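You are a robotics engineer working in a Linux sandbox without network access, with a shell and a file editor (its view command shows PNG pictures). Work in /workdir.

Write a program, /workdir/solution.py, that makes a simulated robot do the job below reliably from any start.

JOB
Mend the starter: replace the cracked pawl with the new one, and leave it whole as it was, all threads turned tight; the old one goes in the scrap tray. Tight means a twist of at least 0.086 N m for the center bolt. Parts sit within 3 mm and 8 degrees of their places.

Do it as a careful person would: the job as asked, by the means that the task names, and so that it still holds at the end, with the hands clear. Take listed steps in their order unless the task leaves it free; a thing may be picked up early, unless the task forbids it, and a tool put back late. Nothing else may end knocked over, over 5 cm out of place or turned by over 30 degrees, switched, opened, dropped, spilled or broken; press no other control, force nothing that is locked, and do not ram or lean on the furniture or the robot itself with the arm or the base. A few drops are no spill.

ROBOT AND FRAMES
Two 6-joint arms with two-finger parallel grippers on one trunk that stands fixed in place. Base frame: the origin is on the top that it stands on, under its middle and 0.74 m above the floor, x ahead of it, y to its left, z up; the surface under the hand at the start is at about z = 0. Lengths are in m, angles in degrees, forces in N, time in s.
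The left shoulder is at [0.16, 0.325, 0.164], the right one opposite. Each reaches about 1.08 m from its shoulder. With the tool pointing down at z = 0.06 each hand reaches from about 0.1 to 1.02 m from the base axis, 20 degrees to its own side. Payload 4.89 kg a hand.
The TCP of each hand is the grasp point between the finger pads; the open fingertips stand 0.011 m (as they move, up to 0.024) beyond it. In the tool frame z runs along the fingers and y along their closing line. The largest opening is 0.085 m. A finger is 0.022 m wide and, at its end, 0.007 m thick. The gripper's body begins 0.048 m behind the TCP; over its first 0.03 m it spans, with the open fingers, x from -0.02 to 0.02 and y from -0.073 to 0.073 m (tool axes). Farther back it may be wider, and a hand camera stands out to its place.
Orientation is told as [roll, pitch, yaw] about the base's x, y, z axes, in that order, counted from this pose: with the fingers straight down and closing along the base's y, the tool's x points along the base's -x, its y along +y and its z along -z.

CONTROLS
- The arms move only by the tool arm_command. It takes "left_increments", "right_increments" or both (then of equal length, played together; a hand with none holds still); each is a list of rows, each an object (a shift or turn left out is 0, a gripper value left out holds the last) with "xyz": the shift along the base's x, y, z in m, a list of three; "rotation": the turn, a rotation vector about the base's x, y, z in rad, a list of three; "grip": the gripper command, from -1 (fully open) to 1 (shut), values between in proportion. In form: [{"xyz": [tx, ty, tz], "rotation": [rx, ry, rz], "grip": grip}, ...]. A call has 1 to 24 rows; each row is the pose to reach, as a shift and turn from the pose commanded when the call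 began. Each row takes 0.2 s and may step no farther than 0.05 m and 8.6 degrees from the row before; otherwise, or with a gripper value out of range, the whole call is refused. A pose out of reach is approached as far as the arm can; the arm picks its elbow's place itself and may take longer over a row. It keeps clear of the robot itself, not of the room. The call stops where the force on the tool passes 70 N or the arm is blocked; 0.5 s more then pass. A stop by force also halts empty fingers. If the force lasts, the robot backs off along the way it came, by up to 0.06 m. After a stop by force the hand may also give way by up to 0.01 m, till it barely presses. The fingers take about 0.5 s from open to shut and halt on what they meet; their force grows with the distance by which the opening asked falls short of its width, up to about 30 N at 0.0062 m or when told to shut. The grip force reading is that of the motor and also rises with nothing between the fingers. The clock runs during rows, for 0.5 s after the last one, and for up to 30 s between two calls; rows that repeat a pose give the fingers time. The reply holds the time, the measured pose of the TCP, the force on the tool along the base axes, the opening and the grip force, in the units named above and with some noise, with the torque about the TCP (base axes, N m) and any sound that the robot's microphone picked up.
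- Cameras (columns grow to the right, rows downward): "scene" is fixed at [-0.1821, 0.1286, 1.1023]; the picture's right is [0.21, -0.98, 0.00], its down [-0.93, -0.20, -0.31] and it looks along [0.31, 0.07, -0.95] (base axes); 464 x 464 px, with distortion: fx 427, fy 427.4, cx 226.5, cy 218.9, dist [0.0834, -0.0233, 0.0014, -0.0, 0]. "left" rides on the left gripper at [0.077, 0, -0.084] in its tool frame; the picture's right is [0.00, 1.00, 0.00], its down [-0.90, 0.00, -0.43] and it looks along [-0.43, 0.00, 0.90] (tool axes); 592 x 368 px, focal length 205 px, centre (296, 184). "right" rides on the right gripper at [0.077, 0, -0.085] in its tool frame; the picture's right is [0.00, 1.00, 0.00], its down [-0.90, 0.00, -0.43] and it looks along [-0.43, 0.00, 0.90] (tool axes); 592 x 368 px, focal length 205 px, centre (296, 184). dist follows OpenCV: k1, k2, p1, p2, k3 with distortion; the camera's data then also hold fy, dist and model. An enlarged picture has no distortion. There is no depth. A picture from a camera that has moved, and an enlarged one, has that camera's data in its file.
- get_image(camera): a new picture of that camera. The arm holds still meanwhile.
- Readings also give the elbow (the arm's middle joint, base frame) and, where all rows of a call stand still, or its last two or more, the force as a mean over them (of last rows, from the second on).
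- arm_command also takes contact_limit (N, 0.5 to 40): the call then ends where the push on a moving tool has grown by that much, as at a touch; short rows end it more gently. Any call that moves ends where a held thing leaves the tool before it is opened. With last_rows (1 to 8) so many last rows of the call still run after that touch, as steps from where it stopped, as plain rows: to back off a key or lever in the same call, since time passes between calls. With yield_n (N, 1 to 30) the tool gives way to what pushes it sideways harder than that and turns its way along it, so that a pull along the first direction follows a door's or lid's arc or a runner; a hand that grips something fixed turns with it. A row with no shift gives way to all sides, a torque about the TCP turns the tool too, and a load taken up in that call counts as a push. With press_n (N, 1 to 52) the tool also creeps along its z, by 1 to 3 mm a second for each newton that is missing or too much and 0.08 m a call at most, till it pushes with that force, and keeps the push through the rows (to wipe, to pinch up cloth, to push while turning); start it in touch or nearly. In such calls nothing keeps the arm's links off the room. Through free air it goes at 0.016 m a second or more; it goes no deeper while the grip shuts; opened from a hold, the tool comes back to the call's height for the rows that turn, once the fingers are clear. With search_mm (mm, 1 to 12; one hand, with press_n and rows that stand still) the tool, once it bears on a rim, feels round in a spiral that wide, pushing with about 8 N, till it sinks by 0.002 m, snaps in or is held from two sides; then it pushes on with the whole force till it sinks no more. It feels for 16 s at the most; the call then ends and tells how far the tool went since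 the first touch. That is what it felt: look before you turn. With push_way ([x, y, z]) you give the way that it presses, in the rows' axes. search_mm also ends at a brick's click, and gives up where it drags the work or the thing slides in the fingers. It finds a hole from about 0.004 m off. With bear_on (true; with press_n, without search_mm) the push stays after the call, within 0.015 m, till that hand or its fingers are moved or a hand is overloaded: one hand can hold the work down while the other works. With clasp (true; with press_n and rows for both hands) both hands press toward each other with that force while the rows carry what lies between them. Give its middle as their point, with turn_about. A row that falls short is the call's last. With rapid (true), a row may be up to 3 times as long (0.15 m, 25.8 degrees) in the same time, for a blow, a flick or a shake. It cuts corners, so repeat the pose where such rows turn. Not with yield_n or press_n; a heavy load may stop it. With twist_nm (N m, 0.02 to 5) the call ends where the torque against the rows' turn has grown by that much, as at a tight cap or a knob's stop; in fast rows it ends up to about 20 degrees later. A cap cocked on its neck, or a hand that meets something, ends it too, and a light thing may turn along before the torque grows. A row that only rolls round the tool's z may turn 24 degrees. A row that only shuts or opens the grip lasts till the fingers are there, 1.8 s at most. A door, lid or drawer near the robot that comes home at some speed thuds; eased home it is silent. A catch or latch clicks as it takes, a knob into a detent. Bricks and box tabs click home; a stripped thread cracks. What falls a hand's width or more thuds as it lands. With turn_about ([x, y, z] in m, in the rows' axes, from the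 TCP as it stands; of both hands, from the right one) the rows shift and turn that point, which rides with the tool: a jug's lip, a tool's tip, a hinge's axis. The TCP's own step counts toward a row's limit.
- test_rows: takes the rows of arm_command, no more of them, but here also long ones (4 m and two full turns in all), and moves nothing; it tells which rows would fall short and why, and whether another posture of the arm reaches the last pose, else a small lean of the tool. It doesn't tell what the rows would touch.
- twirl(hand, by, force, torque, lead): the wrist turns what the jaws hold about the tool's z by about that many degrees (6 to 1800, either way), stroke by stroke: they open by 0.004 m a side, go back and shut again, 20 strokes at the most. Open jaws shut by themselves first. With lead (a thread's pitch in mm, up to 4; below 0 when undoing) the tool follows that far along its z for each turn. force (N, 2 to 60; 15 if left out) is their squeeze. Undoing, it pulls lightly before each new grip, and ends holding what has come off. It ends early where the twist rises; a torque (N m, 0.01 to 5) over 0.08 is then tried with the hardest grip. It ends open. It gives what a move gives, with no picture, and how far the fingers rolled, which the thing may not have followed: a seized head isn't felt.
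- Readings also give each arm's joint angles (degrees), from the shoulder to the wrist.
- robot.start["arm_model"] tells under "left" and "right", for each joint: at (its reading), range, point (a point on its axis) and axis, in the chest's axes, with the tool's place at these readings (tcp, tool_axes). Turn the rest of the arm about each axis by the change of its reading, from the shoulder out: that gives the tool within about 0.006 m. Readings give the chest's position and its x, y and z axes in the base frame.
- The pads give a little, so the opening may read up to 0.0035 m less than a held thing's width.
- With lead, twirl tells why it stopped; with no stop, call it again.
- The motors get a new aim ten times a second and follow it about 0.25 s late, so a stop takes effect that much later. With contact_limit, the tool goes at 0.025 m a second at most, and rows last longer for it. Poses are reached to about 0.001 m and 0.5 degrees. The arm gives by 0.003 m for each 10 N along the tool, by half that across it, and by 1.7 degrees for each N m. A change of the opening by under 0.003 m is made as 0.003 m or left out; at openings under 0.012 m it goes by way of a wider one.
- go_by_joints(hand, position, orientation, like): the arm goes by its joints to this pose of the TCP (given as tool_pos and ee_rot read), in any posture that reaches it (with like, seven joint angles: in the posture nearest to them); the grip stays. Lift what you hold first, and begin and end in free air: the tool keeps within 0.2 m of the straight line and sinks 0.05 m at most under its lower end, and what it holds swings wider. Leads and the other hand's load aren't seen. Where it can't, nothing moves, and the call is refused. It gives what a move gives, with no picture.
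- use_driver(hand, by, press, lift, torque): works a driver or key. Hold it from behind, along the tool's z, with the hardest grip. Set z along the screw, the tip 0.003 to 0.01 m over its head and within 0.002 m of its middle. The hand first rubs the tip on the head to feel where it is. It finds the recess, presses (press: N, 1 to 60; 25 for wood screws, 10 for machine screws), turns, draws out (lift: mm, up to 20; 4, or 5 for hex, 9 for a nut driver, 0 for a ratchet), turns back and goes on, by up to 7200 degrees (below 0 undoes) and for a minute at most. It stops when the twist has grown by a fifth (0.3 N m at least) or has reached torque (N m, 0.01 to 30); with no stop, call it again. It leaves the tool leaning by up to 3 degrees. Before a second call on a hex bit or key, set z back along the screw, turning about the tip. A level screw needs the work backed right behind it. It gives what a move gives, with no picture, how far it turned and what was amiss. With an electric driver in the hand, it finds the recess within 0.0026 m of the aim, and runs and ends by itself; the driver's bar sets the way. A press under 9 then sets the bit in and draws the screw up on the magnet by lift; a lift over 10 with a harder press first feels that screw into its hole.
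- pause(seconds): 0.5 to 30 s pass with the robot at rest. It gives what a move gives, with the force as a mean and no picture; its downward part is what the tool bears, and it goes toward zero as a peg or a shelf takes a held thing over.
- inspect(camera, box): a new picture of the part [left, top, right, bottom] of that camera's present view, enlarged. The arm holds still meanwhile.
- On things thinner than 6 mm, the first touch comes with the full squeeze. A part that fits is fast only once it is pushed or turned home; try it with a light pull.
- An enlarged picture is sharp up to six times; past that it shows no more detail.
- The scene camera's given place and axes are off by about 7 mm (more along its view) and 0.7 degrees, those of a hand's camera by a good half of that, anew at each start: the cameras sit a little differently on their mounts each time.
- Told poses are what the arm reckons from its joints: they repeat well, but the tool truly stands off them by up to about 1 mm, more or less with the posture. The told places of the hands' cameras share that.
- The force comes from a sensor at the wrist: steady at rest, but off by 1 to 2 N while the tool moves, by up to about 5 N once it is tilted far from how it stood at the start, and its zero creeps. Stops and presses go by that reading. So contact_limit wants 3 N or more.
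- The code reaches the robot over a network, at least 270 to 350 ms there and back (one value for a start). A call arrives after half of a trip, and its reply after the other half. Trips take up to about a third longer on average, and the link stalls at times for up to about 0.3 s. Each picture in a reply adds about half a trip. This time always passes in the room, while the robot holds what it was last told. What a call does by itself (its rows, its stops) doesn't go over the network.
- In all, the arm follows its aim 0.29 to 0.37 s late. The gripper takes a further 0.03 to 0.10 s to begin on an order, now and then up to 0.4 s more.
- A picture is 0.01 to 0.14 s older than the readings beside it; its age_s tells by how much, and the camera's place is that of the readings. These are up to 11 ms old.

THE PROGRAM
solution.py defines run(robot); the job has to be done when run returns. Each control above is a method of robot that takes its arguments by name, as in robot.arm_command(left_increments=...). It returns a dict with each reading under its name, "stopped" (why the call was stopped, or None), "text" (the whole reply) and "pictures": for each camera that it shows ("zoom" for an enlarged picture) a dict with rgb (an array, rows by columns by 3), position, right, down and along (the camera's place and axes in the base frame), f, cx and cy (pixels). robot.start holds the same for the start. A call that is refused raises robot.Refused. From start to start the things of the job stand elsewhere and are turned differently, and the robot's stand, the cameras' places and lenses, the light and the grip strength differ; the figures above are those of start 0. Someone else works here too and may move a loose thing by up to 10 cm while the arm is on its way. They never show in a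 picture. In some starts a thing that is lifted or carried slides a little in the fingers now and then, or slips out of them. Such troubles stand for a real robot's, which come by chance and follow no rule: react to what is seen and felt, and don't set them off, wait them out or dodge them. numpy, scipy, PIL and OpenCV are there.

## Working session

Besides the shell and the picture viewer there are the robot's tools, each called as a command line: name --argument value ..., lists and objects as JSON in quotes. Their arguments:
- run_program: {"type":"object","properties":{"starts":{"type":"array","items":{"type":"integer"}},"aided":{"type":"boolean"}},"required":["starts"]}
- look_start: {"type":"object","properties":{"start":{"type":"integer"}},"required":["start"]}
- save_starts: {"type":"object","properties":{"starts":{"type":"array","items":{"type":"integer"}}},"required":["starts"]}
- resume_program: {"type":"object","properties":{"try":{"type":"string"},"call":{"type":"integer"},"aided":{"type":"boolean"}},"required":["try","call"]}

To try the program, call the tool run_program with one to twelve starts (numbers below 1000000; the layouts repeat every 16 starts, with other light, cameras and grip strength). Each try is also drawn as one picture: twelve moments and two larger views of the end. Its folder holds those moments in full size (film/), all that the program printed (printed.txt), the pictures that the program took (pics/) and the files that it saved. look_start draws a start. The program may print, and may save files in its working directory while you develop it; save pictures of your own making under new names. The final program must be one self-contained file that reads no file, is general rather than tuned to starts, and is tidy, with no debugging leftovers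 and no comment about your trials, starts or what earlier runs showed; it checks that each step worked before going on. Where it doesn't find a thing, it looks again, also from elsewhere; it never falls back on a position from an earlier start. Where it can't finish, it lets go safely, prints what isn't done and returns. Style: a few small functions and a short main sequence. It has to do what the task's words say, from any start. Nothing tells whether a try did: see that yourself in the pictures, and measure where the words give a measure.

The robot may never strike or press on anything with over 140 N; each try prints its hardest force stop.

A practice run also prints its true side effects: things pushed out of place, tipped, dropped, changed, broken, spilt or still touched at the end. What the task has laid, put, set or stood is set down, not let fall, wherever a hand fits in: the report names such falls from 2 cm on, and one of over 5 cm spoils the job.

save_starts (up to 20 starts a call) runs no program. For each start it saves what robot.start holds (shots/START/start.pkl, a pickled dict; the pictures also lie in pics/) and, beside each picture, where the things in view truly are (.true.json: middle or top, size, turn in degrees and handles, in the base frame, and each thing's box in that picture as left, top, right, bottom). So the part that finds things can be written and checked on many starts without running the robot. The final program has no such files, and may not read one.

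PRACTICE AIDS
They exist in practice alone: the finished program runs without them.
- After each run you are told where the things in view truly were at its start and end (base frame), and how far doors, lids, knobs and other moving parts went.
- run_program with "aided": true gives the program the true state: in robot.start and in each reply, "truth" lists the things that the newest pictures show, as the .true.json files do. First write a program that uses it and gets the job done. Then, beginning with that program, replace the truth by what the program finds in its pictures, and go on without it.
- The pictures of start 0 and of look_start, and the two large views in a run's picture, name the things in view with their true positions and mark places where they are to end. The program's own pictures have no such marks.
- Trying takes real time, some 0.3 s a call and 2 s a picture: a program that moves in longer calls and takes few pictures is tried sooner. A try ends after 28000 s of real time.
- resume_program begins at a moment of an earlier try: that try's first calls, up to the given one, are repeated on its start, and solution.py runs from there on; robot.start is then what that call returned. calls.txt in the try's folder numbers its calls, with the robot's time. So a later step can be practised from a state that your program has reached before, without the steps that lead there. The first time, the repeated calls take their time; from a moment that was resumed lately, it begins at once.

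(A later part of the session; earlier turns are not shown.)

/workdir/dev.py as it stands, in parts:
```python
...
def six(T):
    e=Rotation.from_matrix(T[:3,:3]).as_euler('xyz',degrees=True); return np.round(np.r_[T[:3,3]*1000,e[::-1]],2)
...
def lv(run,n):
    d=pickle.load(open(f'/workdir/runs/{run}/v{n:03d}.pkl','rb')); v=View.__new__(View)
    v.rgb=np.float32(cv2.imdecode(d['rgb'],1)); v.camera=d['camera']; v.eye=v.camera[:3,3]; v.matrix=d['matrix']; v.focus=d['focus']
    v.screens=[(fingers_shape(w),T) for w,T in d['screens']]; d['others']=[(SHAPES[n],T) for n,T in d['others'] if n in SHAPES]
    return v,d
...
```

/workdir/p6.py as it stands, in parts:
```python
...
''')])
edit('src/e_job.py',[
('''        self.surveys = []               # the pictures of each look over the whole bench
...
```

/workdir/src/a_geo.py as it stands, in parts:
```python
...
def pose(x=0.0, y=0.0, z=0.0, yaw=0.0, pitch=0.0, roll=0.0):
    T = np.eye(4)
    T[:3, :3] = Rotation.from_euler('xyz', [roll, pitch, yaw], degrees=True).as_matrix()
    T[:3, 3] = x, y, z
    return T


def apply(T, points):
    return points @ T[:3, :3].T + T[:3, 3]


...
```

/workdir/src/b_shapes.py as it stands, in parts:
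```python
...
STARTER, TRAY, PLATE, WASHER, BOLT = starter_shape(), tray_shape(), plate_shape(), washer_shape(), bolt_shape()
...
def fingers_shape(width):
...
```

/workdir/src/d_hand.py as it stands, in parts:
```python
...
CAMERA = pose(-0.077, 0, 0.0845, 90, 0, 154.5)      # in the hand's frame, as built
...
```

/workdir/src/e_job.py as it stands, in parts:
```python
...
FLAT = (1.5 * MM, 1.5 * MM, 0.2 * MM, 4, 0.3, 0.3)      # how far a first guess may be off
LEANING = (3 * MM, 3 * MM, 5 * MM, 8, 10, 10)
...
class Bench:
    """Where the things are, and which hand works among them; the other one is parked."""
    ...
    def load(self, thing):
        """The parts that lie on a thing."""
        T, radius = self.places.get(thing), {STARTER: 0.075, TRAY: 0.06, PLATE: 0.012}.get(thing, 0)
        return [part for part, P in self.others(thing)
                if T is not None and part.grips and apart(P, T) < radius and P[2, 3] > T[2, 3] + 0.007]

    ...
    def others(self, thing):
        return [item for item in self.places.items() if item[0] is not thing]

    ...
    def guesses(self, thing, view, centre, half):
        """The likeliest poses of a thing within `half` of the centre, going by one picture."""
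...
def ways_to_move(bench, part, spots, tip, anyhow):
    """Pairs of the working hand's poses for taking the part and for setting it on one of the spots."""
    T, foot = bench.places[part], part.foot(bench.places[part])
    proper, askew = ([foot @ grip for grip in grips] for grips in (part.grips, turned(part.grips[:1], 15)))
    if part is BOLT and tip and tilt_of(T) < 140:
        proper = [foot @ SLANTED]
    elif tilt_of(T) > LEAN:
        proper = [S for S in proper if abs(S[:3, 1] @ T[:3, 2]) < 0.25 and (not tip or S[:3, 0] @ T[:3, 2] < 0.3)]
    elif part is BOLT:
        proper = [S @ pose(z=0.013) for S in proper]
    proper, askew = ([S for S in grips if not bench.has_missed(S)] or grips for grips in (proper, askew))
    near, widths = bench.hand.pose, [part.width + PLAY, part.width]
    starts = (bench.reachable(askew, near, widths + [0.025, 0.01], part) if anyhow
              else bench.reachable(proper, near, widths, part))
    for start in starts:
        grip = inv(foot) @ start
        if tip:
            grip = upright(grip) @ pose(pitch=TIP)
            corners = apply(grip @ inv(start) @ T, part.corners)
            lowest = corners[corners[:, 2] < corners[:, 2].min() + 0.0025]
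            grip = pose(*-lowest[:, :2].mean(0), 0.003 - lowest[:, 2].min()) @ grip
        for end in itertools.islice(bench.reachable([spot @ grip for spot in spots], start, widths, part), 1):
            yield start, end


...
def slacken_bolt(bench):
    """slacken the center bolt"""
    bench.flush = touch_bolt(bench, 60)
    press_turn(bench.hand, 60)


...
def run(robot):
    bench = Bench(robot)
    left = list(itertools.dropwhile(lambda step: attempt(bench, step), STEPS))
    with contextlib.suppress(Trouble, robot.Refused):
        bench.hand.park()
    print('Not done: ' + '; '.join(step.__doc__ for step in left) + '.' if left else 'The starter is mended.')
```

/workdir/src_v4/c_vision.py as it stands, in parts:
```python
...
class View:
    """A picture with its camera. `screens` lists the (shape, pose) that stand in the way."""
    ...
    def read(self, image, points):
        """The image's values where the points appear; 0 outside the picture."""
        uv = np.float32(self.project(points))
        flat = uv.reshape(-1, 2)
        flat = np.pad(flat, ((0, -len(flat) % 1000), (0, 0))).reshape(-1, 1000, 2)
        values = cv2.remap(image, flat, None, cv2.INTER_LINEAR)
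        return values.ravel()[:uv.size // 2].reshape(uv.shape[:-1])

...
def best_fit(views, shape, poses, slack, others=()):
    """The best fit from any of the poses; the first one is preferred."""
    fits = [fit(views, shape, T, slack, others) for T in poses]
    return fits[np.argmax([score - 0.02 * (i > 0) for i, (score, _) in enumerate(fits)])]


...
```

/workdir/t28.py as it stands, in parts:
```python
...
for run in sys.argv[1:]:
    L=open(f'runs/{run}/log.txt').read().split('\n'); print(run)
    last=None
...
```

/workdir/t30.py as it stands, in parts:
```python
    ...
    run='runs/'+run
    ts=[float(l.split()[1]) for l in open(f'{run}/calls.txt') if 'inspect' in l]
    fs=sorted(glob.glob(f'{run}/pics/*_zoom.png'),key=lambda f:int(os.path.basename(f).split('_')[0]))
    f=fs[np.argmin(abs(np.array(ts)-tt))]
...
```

```bash
cd /workdir; sed -i 's/S @ pose(z=0.013) for S in proper\]/S @ pose(z=0.019) for S in proper]       # a standing bolt is taken by its head/' src/e_job.py; cat > t31.py <<'E'
exec(open('dev.py').read()); exec(open('src/e_job.py').read())
import sys,os,re
from multiprocessing import Pool
def one(run):
    out=[]; run='runs/'+run
    cs=[(int(l.split()[0]),float(l.split()[1])) for l in open(f'{run}/calls.txt') if 'inspect' in l]
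    fs=sorted(glob.glob(f'{run}/pics/*_zoom.png'),key=lambda f:int(os.path.basename(f).split('_')[0]))
    st=pickle.load(open(sorted(glob.glob(f'{run}/state_*.pkl'),key=os.path.getmtime)[-1] if 0 else f'{run}/'+('state_refit_plate.pkl' if os.path.exists(f'{run}/state_refit_plate.pkl') else 'state_lift_plate.pkl'),'rb'))
    L=open(f'{run}/log.txt').read().split('\n'); hands=[(int(l[1:].split()[0]),l.split()[3]) for l in L if '] travel ' in l]
    seen=0
    for i,l in enumerate(L):
        m=re.match(r'\[(\d+) (\d+)\] best_fit v(\d+) center bolt ([\d.]+)',l)
        if not m or not L[i+1].startswith('[%s %s] best_fit v%d center bolt'%(m[1],m[2],int(m[3])+1)): continue
        v,d=lv(run[5:],int(m[3])); k=[c for c,_ in cs].index(int(m[1])); views=[]
        for j in (k-2,k-1,k):
            p=load(fs[j]); H=View(p).camera@inv(CAMERA); name=[h for c,h in hands if c<cs[j][0]][-1]
            if j==k: fix=inv(H)@v.camera; nm=name
            views.append((p,H,name))
        views=[View(p,H@(fix if name==nm else st['mounts'][name]),[(fingers_shape(0.085),H)]) for p,H,name in views]
        b=Bench.__new__(Bench); b.places=dict(d['others']); centre=pose(*np.mean([apply(x.screens[0][1],np.array([-0.035,0,-0.125])) for x in views],0))
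        tr=np.array(d['truth']['center bolt']['centre']); half=np.clip(31/204.7*0+ (368/2)/views[-1].focus*norm(views[-1].eye-centre[:3,3])*0.93-0.009,0.02,0.11)
        near=abs(tr[:2]-centre[:2,3]).max()<half
        if not near and seen>=3: continue
        seen+=not near
        found=sum((b.guesses(BOLT,x,centre,half) for x in views),[]); fits=[best_fit(views,BOLT,found,s,b.others(BOLT)) for s in (FLAT,LEANING)]
        out.append('%s t%s half %.0f near %d was %s | '%(run[5:],m[2],half*1000,near,m[4])+' | '.join('%.2f %s'%(s,six(T).round(0).astype(int).tolist()) for s,T in fits)+' | true %s t%g'%((tr*1000).round().astype(int).tolist(),d['truth']['center bolt']['tilt']))
        if len(out)>=6: break
    return out
with Pool(2) as p:
    for o in p.imap(one,sys.argv[1:]):
        for l in o: print(l,flush=True)
E
timeout 570 python t31.py 036_start17 036_start18 036_start20 036_start21 036_start25 036_start24
```

```text
multiprocessing.pool.RemoteTraceback: 
"""
Traceback (most recent call last):
  File "/workdir/t31.py", line 14, in one
    v,d=lv(run[5:],int(m[3])); k=[c for c,_ in cs].index(int(m[1])); views=[]
                                 ~~~~~~~~~~~~~~~~~~~~~~~^^^^^^^^^^^
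ValueError: 702 is not in list
"""

The above exception was the direct cause of the following exception:

Traceback (most recent call last):
  File "/workdir/t31.py", line 30, in <module>
    for o in p.imap(one,sys.argv[1:]):
             ~~~~~~^^^^^^^^^^^^^^^^^^
ValueError: 702 is not in list
```

```bash
cd /workdir; sed -i 's/        v,d=lv(run\[5:\],int(m\[3\])); k=/        if int(m[1]) not in [c for c,_ in cs]: continue\n        v,d=lv(run[5:],int(m[3])); k=/' t31.py; timeout 575 python t31.py 036_start17 036_start18 036_start20 036_start21 036_start25 036_start24
```

```text
036_start17 t901 half 47 near 0 was 0.74 | 0.69 [208, 109, 19, -78, 0, 0] | 0.73 [218, 96, 8, 85, 7, 95] | true [104, 196, 40] t0
036_start17 t930 half 28 near 0 was 0.67 | 0.63 [208, 107, 19, -80, 0, 0] | 0.64 [208, 106, 16, -76, -2, -6] | true [104, 196, 40] t0
036_start17 t960 half 28 near 0 was 0.64 | 0.65 [87, 239, 35, -127, 0, 80] | 0.66 [85, 235, 28, -110, -7, 85] | true [104, 196, 40] t0
036_start17 t1106 half 67 near 1 was 0.74 | 0.89 [105, 197, 45, 2, 0, 0] | 0.89 [105, 197, 45, -61, 1, 0] | true [104, 196, 40] t0
036_start17 t1145 half 105 near 1 was 0.72 | 0.73 [219, 97, 9, 89, 0, 80] | 0.72 [201, 112, 23, 137, -1, -3] | true [104, 196, 40] t0
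036_start17 t1678 half 28 near 1 was 0.68 | 0.87 [104, 197, 45, 4, 0, 0] | 0.87 [104, 197, 44, -63, 0, 2] | true [104, 196, 40] t0
036_start18 t799 half 47 near 0 was 0.66 | 0.69 [157, -72, 19, -75, 0, 0] | 0.71 [156, -72, 18, -79, -7, 0] | true [9, -183, 40] t0
036_start18 t832 half 28 near 0 was 0.65 | 0.67 [146, -77, 19, 136, 0, 0] | 0.68 [145, -84, 11, -88, -4, 106] | true [9, -183, 40] t0
036_start18 t864 half 28 near 0 was 0.59 | 0.61 [144, -83, 19, 145, 0, 0] | 0.62 [144, -83, 18, 141, 1, 3] | true [9, -183, 40] t0
036_start18 t901 half 67 near 1 was 0.67 | 0.95 [9, -182, 44, 0, 0, 0] | 0.96 [9, -183, 42, -1, -1, 2] | true [9, -183, 40] t0
036_start18 t1123 half 66 near 1 was 0.74 | 0.97 [10, -183, 46, 3, 0, 0] | 0.98 [10, -183, 47, 4, 1, 0] | true [9, -183, 40] t0
036_start18 t1475 half 67 near 1 was 0.67 | 0.93 [10, -182, 45, 0, 0, 0] | 0.92 [9, -183, 42, -1, -2, 3] | true [9, -183, 40] t0
036_start20 t771 half 47 near 0 was 0.59 | 0.58 [241, -8, 19, 6, 0, 0] | 0.68 [254, 19, 1, 103, -13, 88] | true [201, 134, 40] t0
036_start20 t803 half 28 near 0 was 0.51 | 0.52 [237, 33, 9, 180, 0, 80] | 0.61 [237, 34, 3, 178, 5, 95] | true [201, 134, 40] t0
036_start20 t834 half 28 near 0 was 0.49 | 0.50 [238, 126, 45, -82, 0, 0] | 0.57 [234, 124, 30, -83, -13, 64] | true [201, 134, 40] t0
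036_start20 t976 half 66 near 1 was 0.69 | 0.98 [200, 133, 46, 146, 0, 0] | 0.98 [199, 133, 48, 147, 0, 0] | true [201, 134, 40] t0
036_start20 t1337 half 66 near 1 was 0.67 | 0.95 [200, 133, 46, 144, 0, 0] | 0.98 [199, 133, 48, 147, -1, 0] | true [201, 134, 40] t0
036_start20 t1412 half 20 near 1 was 0.54 | 0.89 [200, 133, 46, 149, 0, 0] | 0.93 [200, 133, 48, 149, 0, 0] | true [201, 134, 40] t0
036_start21 t789 half 48 near 0 was 0.66 | 0.61 [233, 92, 19, 5, 0, 0] | 0.62 [234, 93, 17, 136, -9, -1] | true [6, 170, 40] t0
036_start21 t824 half 28 near 0 was 0.52 | 0.55 [219, 85, 19, 136, 0, 0] | 0.56 [223, 120, 7, 143, 3, 107] | true [6, 170, 40] t0
036_start21 t906 half 28 near 0 was 0.58 | 0.64 [87, 112, 35, 33, 0, 81] | 0.68 [89, 114, 33, 37, 1, 84] | true [6, 170, 40] t0
036_start21 t1009 half 67 near 1 was 0.67 | 0.92 [5, 169, 45, -83, 0, 0] | 0.92 [5, 169, 43, -80, -1, 0] | true [6, 170, 40] t0
036_start21 t1322 half 67 near 1 was 0.64 | 0.75 [7, 171, 46, 144, 0, 0] | 0.83 [7, 171, 49, -82, 0, -1] | true [6, 170, 40] t0
036_start21 t1767 half 67 near 1 was 0.70 | 0.86 [5, 170, 46, -81, 0, 0] | 0.94 [6, 169, 48, -82, -1, 0] | true [6, 170, 40] t0
036_start25 t839 half 47 near 0 was 0.40 | 0.53 [201, -23, 19, 2, 0, 0] | 0.59 [208, 3, 13, -74, 4, 0] | true [140, -134, 15] t169
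036_start25 t871 half 28 near 0 was 0.40 | 0.59 [189, -119, 19, -82, 0, 0] | 0.62 [190, -122, 10, 4, 9, 0] | true [140, -134, 15] t169
036_start25 t906 half 28 near 0 was 0.52 | 0.32 [190, -106, 19, -3, 0, 0] | 0.35 [190, -105, 25, 3, 7, 7] | true [140, -134, 15] t169
036_start25 t938 half 28 near 1 was 0.47 | 0.48 [121, -153, 35, 88, 0, 80] | 0.72 [139, -133, 8, -107, -6, 168] | true [140, -134, 15] t169
036_start25 t1046 half 21 near 1 was 0.45 | 0.47 [125, -138, 45, -4, 0, 0] | 0.50 [121, -149, 36, 34, -11, 73] | true [140, -134, 15] t169
036_start25 t1124 half 47 near 1 was 0.61 | 0.70 [184, -121, 19, -3, 0, 0] | 0.69 [184, -122, 12, -2, -6, 2] | true [140, -134, 15] t169
036_start24 t912 half 47 near 0 was 0.64 | 0.56 [145, 143, 9, 143, 0, 80] | 0.52 [147, 135, 9, 118, -9, 86] | true [185, 106, 14] t180
036_start24 t955 half 28 near 0 was 0.61 | 0.62 [41, 10, 9, 142, 0, -180] | 0.61 [41, 10, 6, 136, 1, -179] | true [185, 106, 14] t180
036_start24 t994 half 28 near 0 was 0.48 | 0.54 [72, -6, 45, 135, 0, 0] | 0.58 [71, -5, 49, -1, 1, -2] | true [185, 106, 14] t180
036_start24 t1171 half 105 near 1 was 0.93 | 0.79 [186, 105, 9, -84, 0, -180] | 0.87 [187, 105, 6, 138, 1, 180] | true [185, 106, 14] t180
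036_start24 t1212 half 20 near 1 was 0.94 | 0.64 [186, 105, 9, 133, 0, -180] | 0.62 [186, 105, 8, 127, 0, 179] | true [185, 106, 14] t180
036_start24 t1335 half 47 near 1 was 0.73 | 0.72 [181, 230, 9, -3, 0, -180] | 0.75 [181, 230, 9, -4, -4, 180] | true [172, 231, 7] t69
```

```bash
cd /workdir; sed -i "s/^def one(run):/BOLT.rests=BOLT.rests[:72]+eval(os.environ.get('R','BOLT.rests[72:]'))\ndef one(run):/; s/if not near and seen>=3/if not near and seen>=int(os.environ.get('N',3))/" t31.py
for R in "turned([pose(z=0.009,roll=180)],120)" "turned([pose(z=0.009,roll=180),pose(z=0.0192)],40)" "turned([pose(z=0.009,roll=180),pose(z=0.0192)],80)"; do echo $R; N=0 R=$R timeout 280 python t31.py 036_start24 036_start25 036_start21| cut -c1-170; done
```

```text
turned([pose(z=0.009,roll=180)],120)
036_start24 t1171 half 105 near 1 was 0.93 | 0.79 [186, 105, 9, -124, 0, -180] | 0.87 [187, 105, 6, -109, 1, -178] | true [185, 106, 14] t180
036_start24 t1212 half 20 near 1 was 0.94 | 0.63 [186, 105, 9, 120, 0, 180] | 0.64 [186, 105, 8, 113, 1, 179] | true [185, 106, 14] t180
036_start24 t1335 half 47 near 1 was 0.73 | 0.72 [181, 230, 9, -3, 0, -180] | 0.75 [181, 230, 9, -4, -4, 180] | true [172, 231, 7] t69
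036_start24 t1433 half 47 near 1 was 0.65 | 0.67 [162, 226, 9, 12, 0, 180] | 0.83 [161, 224, 11, 132, -26, 72] | true [156, 222, 7] t69
036_start24 t1522 half 47 near 1 was 0.71 | 0.70 [180, 227, 9, -1, 0, 180] | 0.81 [176, 226, 11, 85, -19, 74] | true [171, 227, 7] t69
036_start24 t1605 half 47 near 1 was 0.67 | 0.66 [177, 224, 9, 121, 0, 80] | 0.84 [177, 224, 12, 114, 19, 71] | true [172, 222, 7] t69
036_start25 t938 half 28 near 1 was 0.47 | 0.48 [121, -153, 35, 88, 0, 80] | 0.69 [139, -133, 8, -12, 12, 175] | true [140, -134, 15] t169
036_start25 t1046 half 21 near 1 was 0.45 | 0.46 [121, -149, 35, 30, 0, 80] | 0.62 [139, -133, 13, 89, 3, -167] | true [140, -134, 15] t169
036_start25 t1124 half 47 near 1 was 0.61 | 0.63 [94, -110, 35, 150, 0, 105] | 0.69 [123, -159, 28, 92, -5, 88] | true [140, -134, 15] t169
036_start25 t1188 half 28 near 1 was 0.55 | 0.54 [118, -155, 35, -1, 0, 80] | 0.78 [140, -133, 12, -13, 11, 174] | true [140, -134, 15] t169
036_start25 t1266 half 105 near 1 was 0.75 | 0.79 [41, -160, 35, -160, 0, 80] | 0.81 [39, -161, 34, -159, 3, 80] | true [140, -134, 15] t169
036_start25 t1511 half 28 near 1 was 0.49 | 0.37 [123, -155, 35, 100, 0, 80] | 0.69 [140, -133, 12, -15, 11, 174] | true [140, -134, 15] t169
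036_start21 t1009 half 67 near 1 was 0.67 | 0.65 [9, 166, 35, 88, 0, 105] | 0.70 [4, 169, 44, -7, -5, -171] | true [6, 170, 40] t0
036_start21 t1322 half 67 near 1 was 0.64 | 0.68 [2, 184, 35, -112, 0, 80] | 0.68 [2, 183, 37, -111, -6, 82] | true [6, 170, 40] t0
036_start21 t1767 half 67 near 1 was 0.70 | 0.71 [18, 167, 35, -99, 0, 80] | 0.72 [18, 167, 36, -98, -2, 72] | true [6, 170, 40] t0
036_start21 t2110 half 67 near 1 was 0.67 | 0.69 [63, 162, 35, -164, 0, 80] | 0.72 [63, 162, 32, 55, 7, 74] | true [6, 170, 40] t0
turned([pose(z=0.009,roll=180),pose(z=0.0192)],40)
036_start24 t1171 half 105 near 1 was 0.93 | 0.79 [186, 105, 9, -84, 0, -180] | 0.88 [187, 105, 6, -112, 1, -177] | true [185, 106, 14] t180
036_start24 t1212 half 20 near 1 was 0.94 | 0.63 [186, 105, 9, -73, 0, 180] | 0.64 [186, 105, 8, 113, 1, 179] | true [185, 106, 14] t180
036_start24 t1335 half 47 near 1 was 0.73 | 0.73 [180, 230, 9, -164, 0, 180] | 0.75 [181, 230, 11, -125, 4, 1] | true [172, 231, 7] t69
036_start24 t1433 half 47 near 1 was 0.65 | 0.65 [160, 225, 9, 127, 0, 80] | 0.83 [161, 224, 11, 132, -26, 72] | true [156, 222, 7] t69
036_start24 t1522 half 47 near 1 was 0.71 | 0.71 [179, 227, 9, 158, 0, 180] | 0.81 [176, 226, 11, 85, -19, 74] | true [171, 227, 7] t69
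036_start24 t1605 half 47 near 1 was 0.67 | 0.66 [177, 224, 9, 121, 0, 80] | 0.84 [177, 224, 12, 114, 19, 70] | true [172, 222, 7] t69
036_start25 t938 half 28 near 1 was 0.47 | 0.48 [121, -153, 35, 88, 0, 80] | 0.72 [139, -133, 8, -107, -6, 168] | true [140, -134, 15] t169
036_start25 t1046 half 21 near 1 was 0.45 | 0.42 [122, -149, 35, 92, 0, 80] | 0.47 [122, -149, 38, 91, 0, 85] | true [140, -134, 15] t169
036_start25 t1124 half 47 near 1 was 0.61 | 0.70 [184, -121, 19, -3, 0, 0] | 0.69 [184, -122, 12, -2, -6, 2] | true [140, -134, 15] t169
036_start25 t1188 half 28 near 1 was 0.55 | 0.43 [136, -128, 45, 123, 0, 0] | 0.47 [136, -127, 44, 157, 0, 12] | true [140, -134, 15] t169
036_start25 t1266 half 105 near 1 was 0.75 | 0.77 [181, -124, 19, -124, 0, 0] | 0.77 [183, -122, 8, -71, 1, 4] | true [140, -134, 15] t169
036_start25 t1511 half 28 near 1 was 0.49 | 0.42 [132, -136, 45, 118, 0, 0] | 0.69 [140, -133, 12, -15, 11, 174] | true [140, -134, 15] t169
036_start21 t1009 half 67 near 1 was 0.67 | 0.92 [5, 169, 45, -83, 0, 0] | 0.92 [5, 169, 43, -80, -1, 0] | true [6, 170, 40] t0
036_start21 t1322 half 67 near 1 was 0.64 | 0.74 [7, 171, 45, 43, 0, 0] | 0.84 [7, 171, 49, 37, 2, 0] | true [6, 170, 40] t0
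036_start21 t1767 half 67 near 1 was 0.70 | 0.88 [5, 170, 46, 39, 0, 0] | 0.95 [6, 169, 49, 101, 1, -1] | true [6, 170, 40] t0
036_start21 t2110 half 67 near 1 was 0.67 | 0.86 [6, 170, 46, 36, 0, 0] | 0.86 [7, 170, 47, 38, 1, 1] | true [6, 170, 40] t0
turned([pose(z=0.009,roll=180),pose(z=0.0192)],80)
036_start24 t1171 half 105 near 1 was 0.93 | 0.81 [186, 105, 9, 82, 0, 180] | 0.88 [187, 105, 6, -112, 1, -177] | true [185, 106, 14] t180
036_start24 t1212 half 20 near 1 was 0.94 | 0.62 [186, 105, 9, -46, 0, -180] | 0.64 [186, 105, 9, -2, -5, -178] | true [185, 106, 14] t180
036_start24 t1335 half 47 near 1 was 0.73 | 0.72 [181, 230, 9, -3, 0, -180] | 0.75 [181, 230, 9, -4, -4, 180] | true [172, 231, 7] t69
036_start24 t1433 half 47 near 1 was 0.65 | 0.67 [162, 226, 9, 12, 0, 180] | 0.83 [161, 224, 11, 132, -26, 72] | true [156, 222, 7] t69
036_start24 t1522 half 47 near 1 was 0.71 | 0.71 [179, 227, 9, 158, 0, 180] | 0.81 [176, 226, 11, 85, -19, 74] | true [171, 227, 7] t69
036_start24 t1605 half 47 near 1 was 0.67 | 0.66 [177, 224, 9, 121, 0, 80] | 0.84 [177, 224, 12, 114, 19, 70] | true [172, 222, 7] t69
036_start25 t938 half 28 near 1 was 0.47 | 0.48 [121, -153, 35, 88, 0, 80] | 0.70 [139, -133, 8, 160, -10, -174] | true [140, -134, 15] t169
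036_start25 t1046 half 21 near 1 was 0.45 | 0.47 [125, -138, 45, -4, 0, 0] | 0.71 [139, -133, 14, -122, -17, 10] | true [140, -134, 15] t169
036_start25 t1124 half 47 near 1 was 0.61 | 0.70 [184, -121, 19, -3, 0, 0] | 0.69 [184, -122, 12, -2, -6, 2] | true [140, -134, 15] t169
036_start25 t1188 half 28 near 1 was 0.55 | 0.44 [132, -137, 45, -121, 0, 0] | 0.78 [140, -133, 12, -13, 11, 174] | true [140, -134, 15] t169
036_start25 t1266 half 105 near 1 was 0.75 | 0.79 [41, -160, 35, -160, 0, 80] | 0.80 [40, -161, 34, -160, 2, 81] | true [140, -134, 15] t169
036_start25 t1511 half 28 near 1 was 0.49 | 0.43 [132, -136, 45, -123, 0, 0] | 0.69 [140, -133, 12, -15, 11, 174] | true [140, -134, 15] t169
036_start21 t1009 half 67 near 1 was 0.67 | 0.93 [5, 169, 45, 157, 0, 0] | 0.92 [5, 169, 43, 160, 1, 1] | true [6, 170, 40] t0
036_start21 t1322 half 67 near 1 was 0.64 | 0.74 [7, 171, 45, 163, 0, 0] | 0.83 [7, 171, 49, -31, 0, -3] | true [6, 170, 40] t0
036_start21 t1767 half 67 near 1 was 0.70 | 0.86 [5, 170, 46, 157, 0, 0] | 0.94 [6, 169, 49, 159, 1, 1] | true [6, 170, 40] t0
036_start21 t2110 half 67 near 1 was 0.67 | 0.85 [7, 170, 46, 157, 0, 0] | 0.86 [7, 170, 47, 158, 0, 0] | true [6, 170, 40] t0
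```

```bash
cd /workdir; ls; ls src src_v4; wc -l src/*.py solution_035.py; cmp solution.py solution_035.py && echo same
```

```text
big.py
bundle.pkl
bundle.py
dev.py
e1.py
e10.py
e11.py
e12.py
e13.py
e14.py
e2.py
e3.py
e4.py
e5.py
e6.py
e7.py
e8.py
e9.py
ed.py
geo.py
lg.sh
lib0.py
log.txt
m.png
m2.png
m_scene.png
mk.sh
mont.py
mount8.npy
off.py
p1.py
p2.py
p3.py
p4.py
p5.py
p6.py
pics
pl33.pkl
pl48.pkl
pl50.pkl
pl51.pkl
pl52.pkl
pl53.pkl
pl55.pkl
pl56.pkl
pl57.pkl
pl59.pkl
pl61.pkl
pl62.pkl
pv.py
runs
sets.pkl
shots
solution.py
solution_035.py
sq.sh
src
src_v0
src_v1
src_v2
src_v3
src_v4
st.py
start0
sv.py
t1.py
t10.py
t11.py
t12.py
t13.py
t14.py
t15.py
t16.py
t17.py
t18.py
t19.py
t2.py
t20.py
t21.py
t22.py
t23.py
t24.py
t25.py
t26.py
t27.py
t28.py
t29.py
t3.py
t30.py
t31.py
t4.py
t5.py
t6.py
t7.py
t8.py
t9.py
src:
a_geo.py
b_shapes.py
c_vision.py
d_hand.py
dbg.py
e_job.py

src_v4:
a_geo.py
b_shapes.py
c_vision.py
d_hand.py
dbg.py
e_job.py
   141 src/a_geo.py
   110 src/b_shapes.py
   173 src/c_vision.py
   217 src/d_hand.py
    95 src/dbg.py
   581 src/e_job.py
  1173 solution_035.py
  2490 total
same
```

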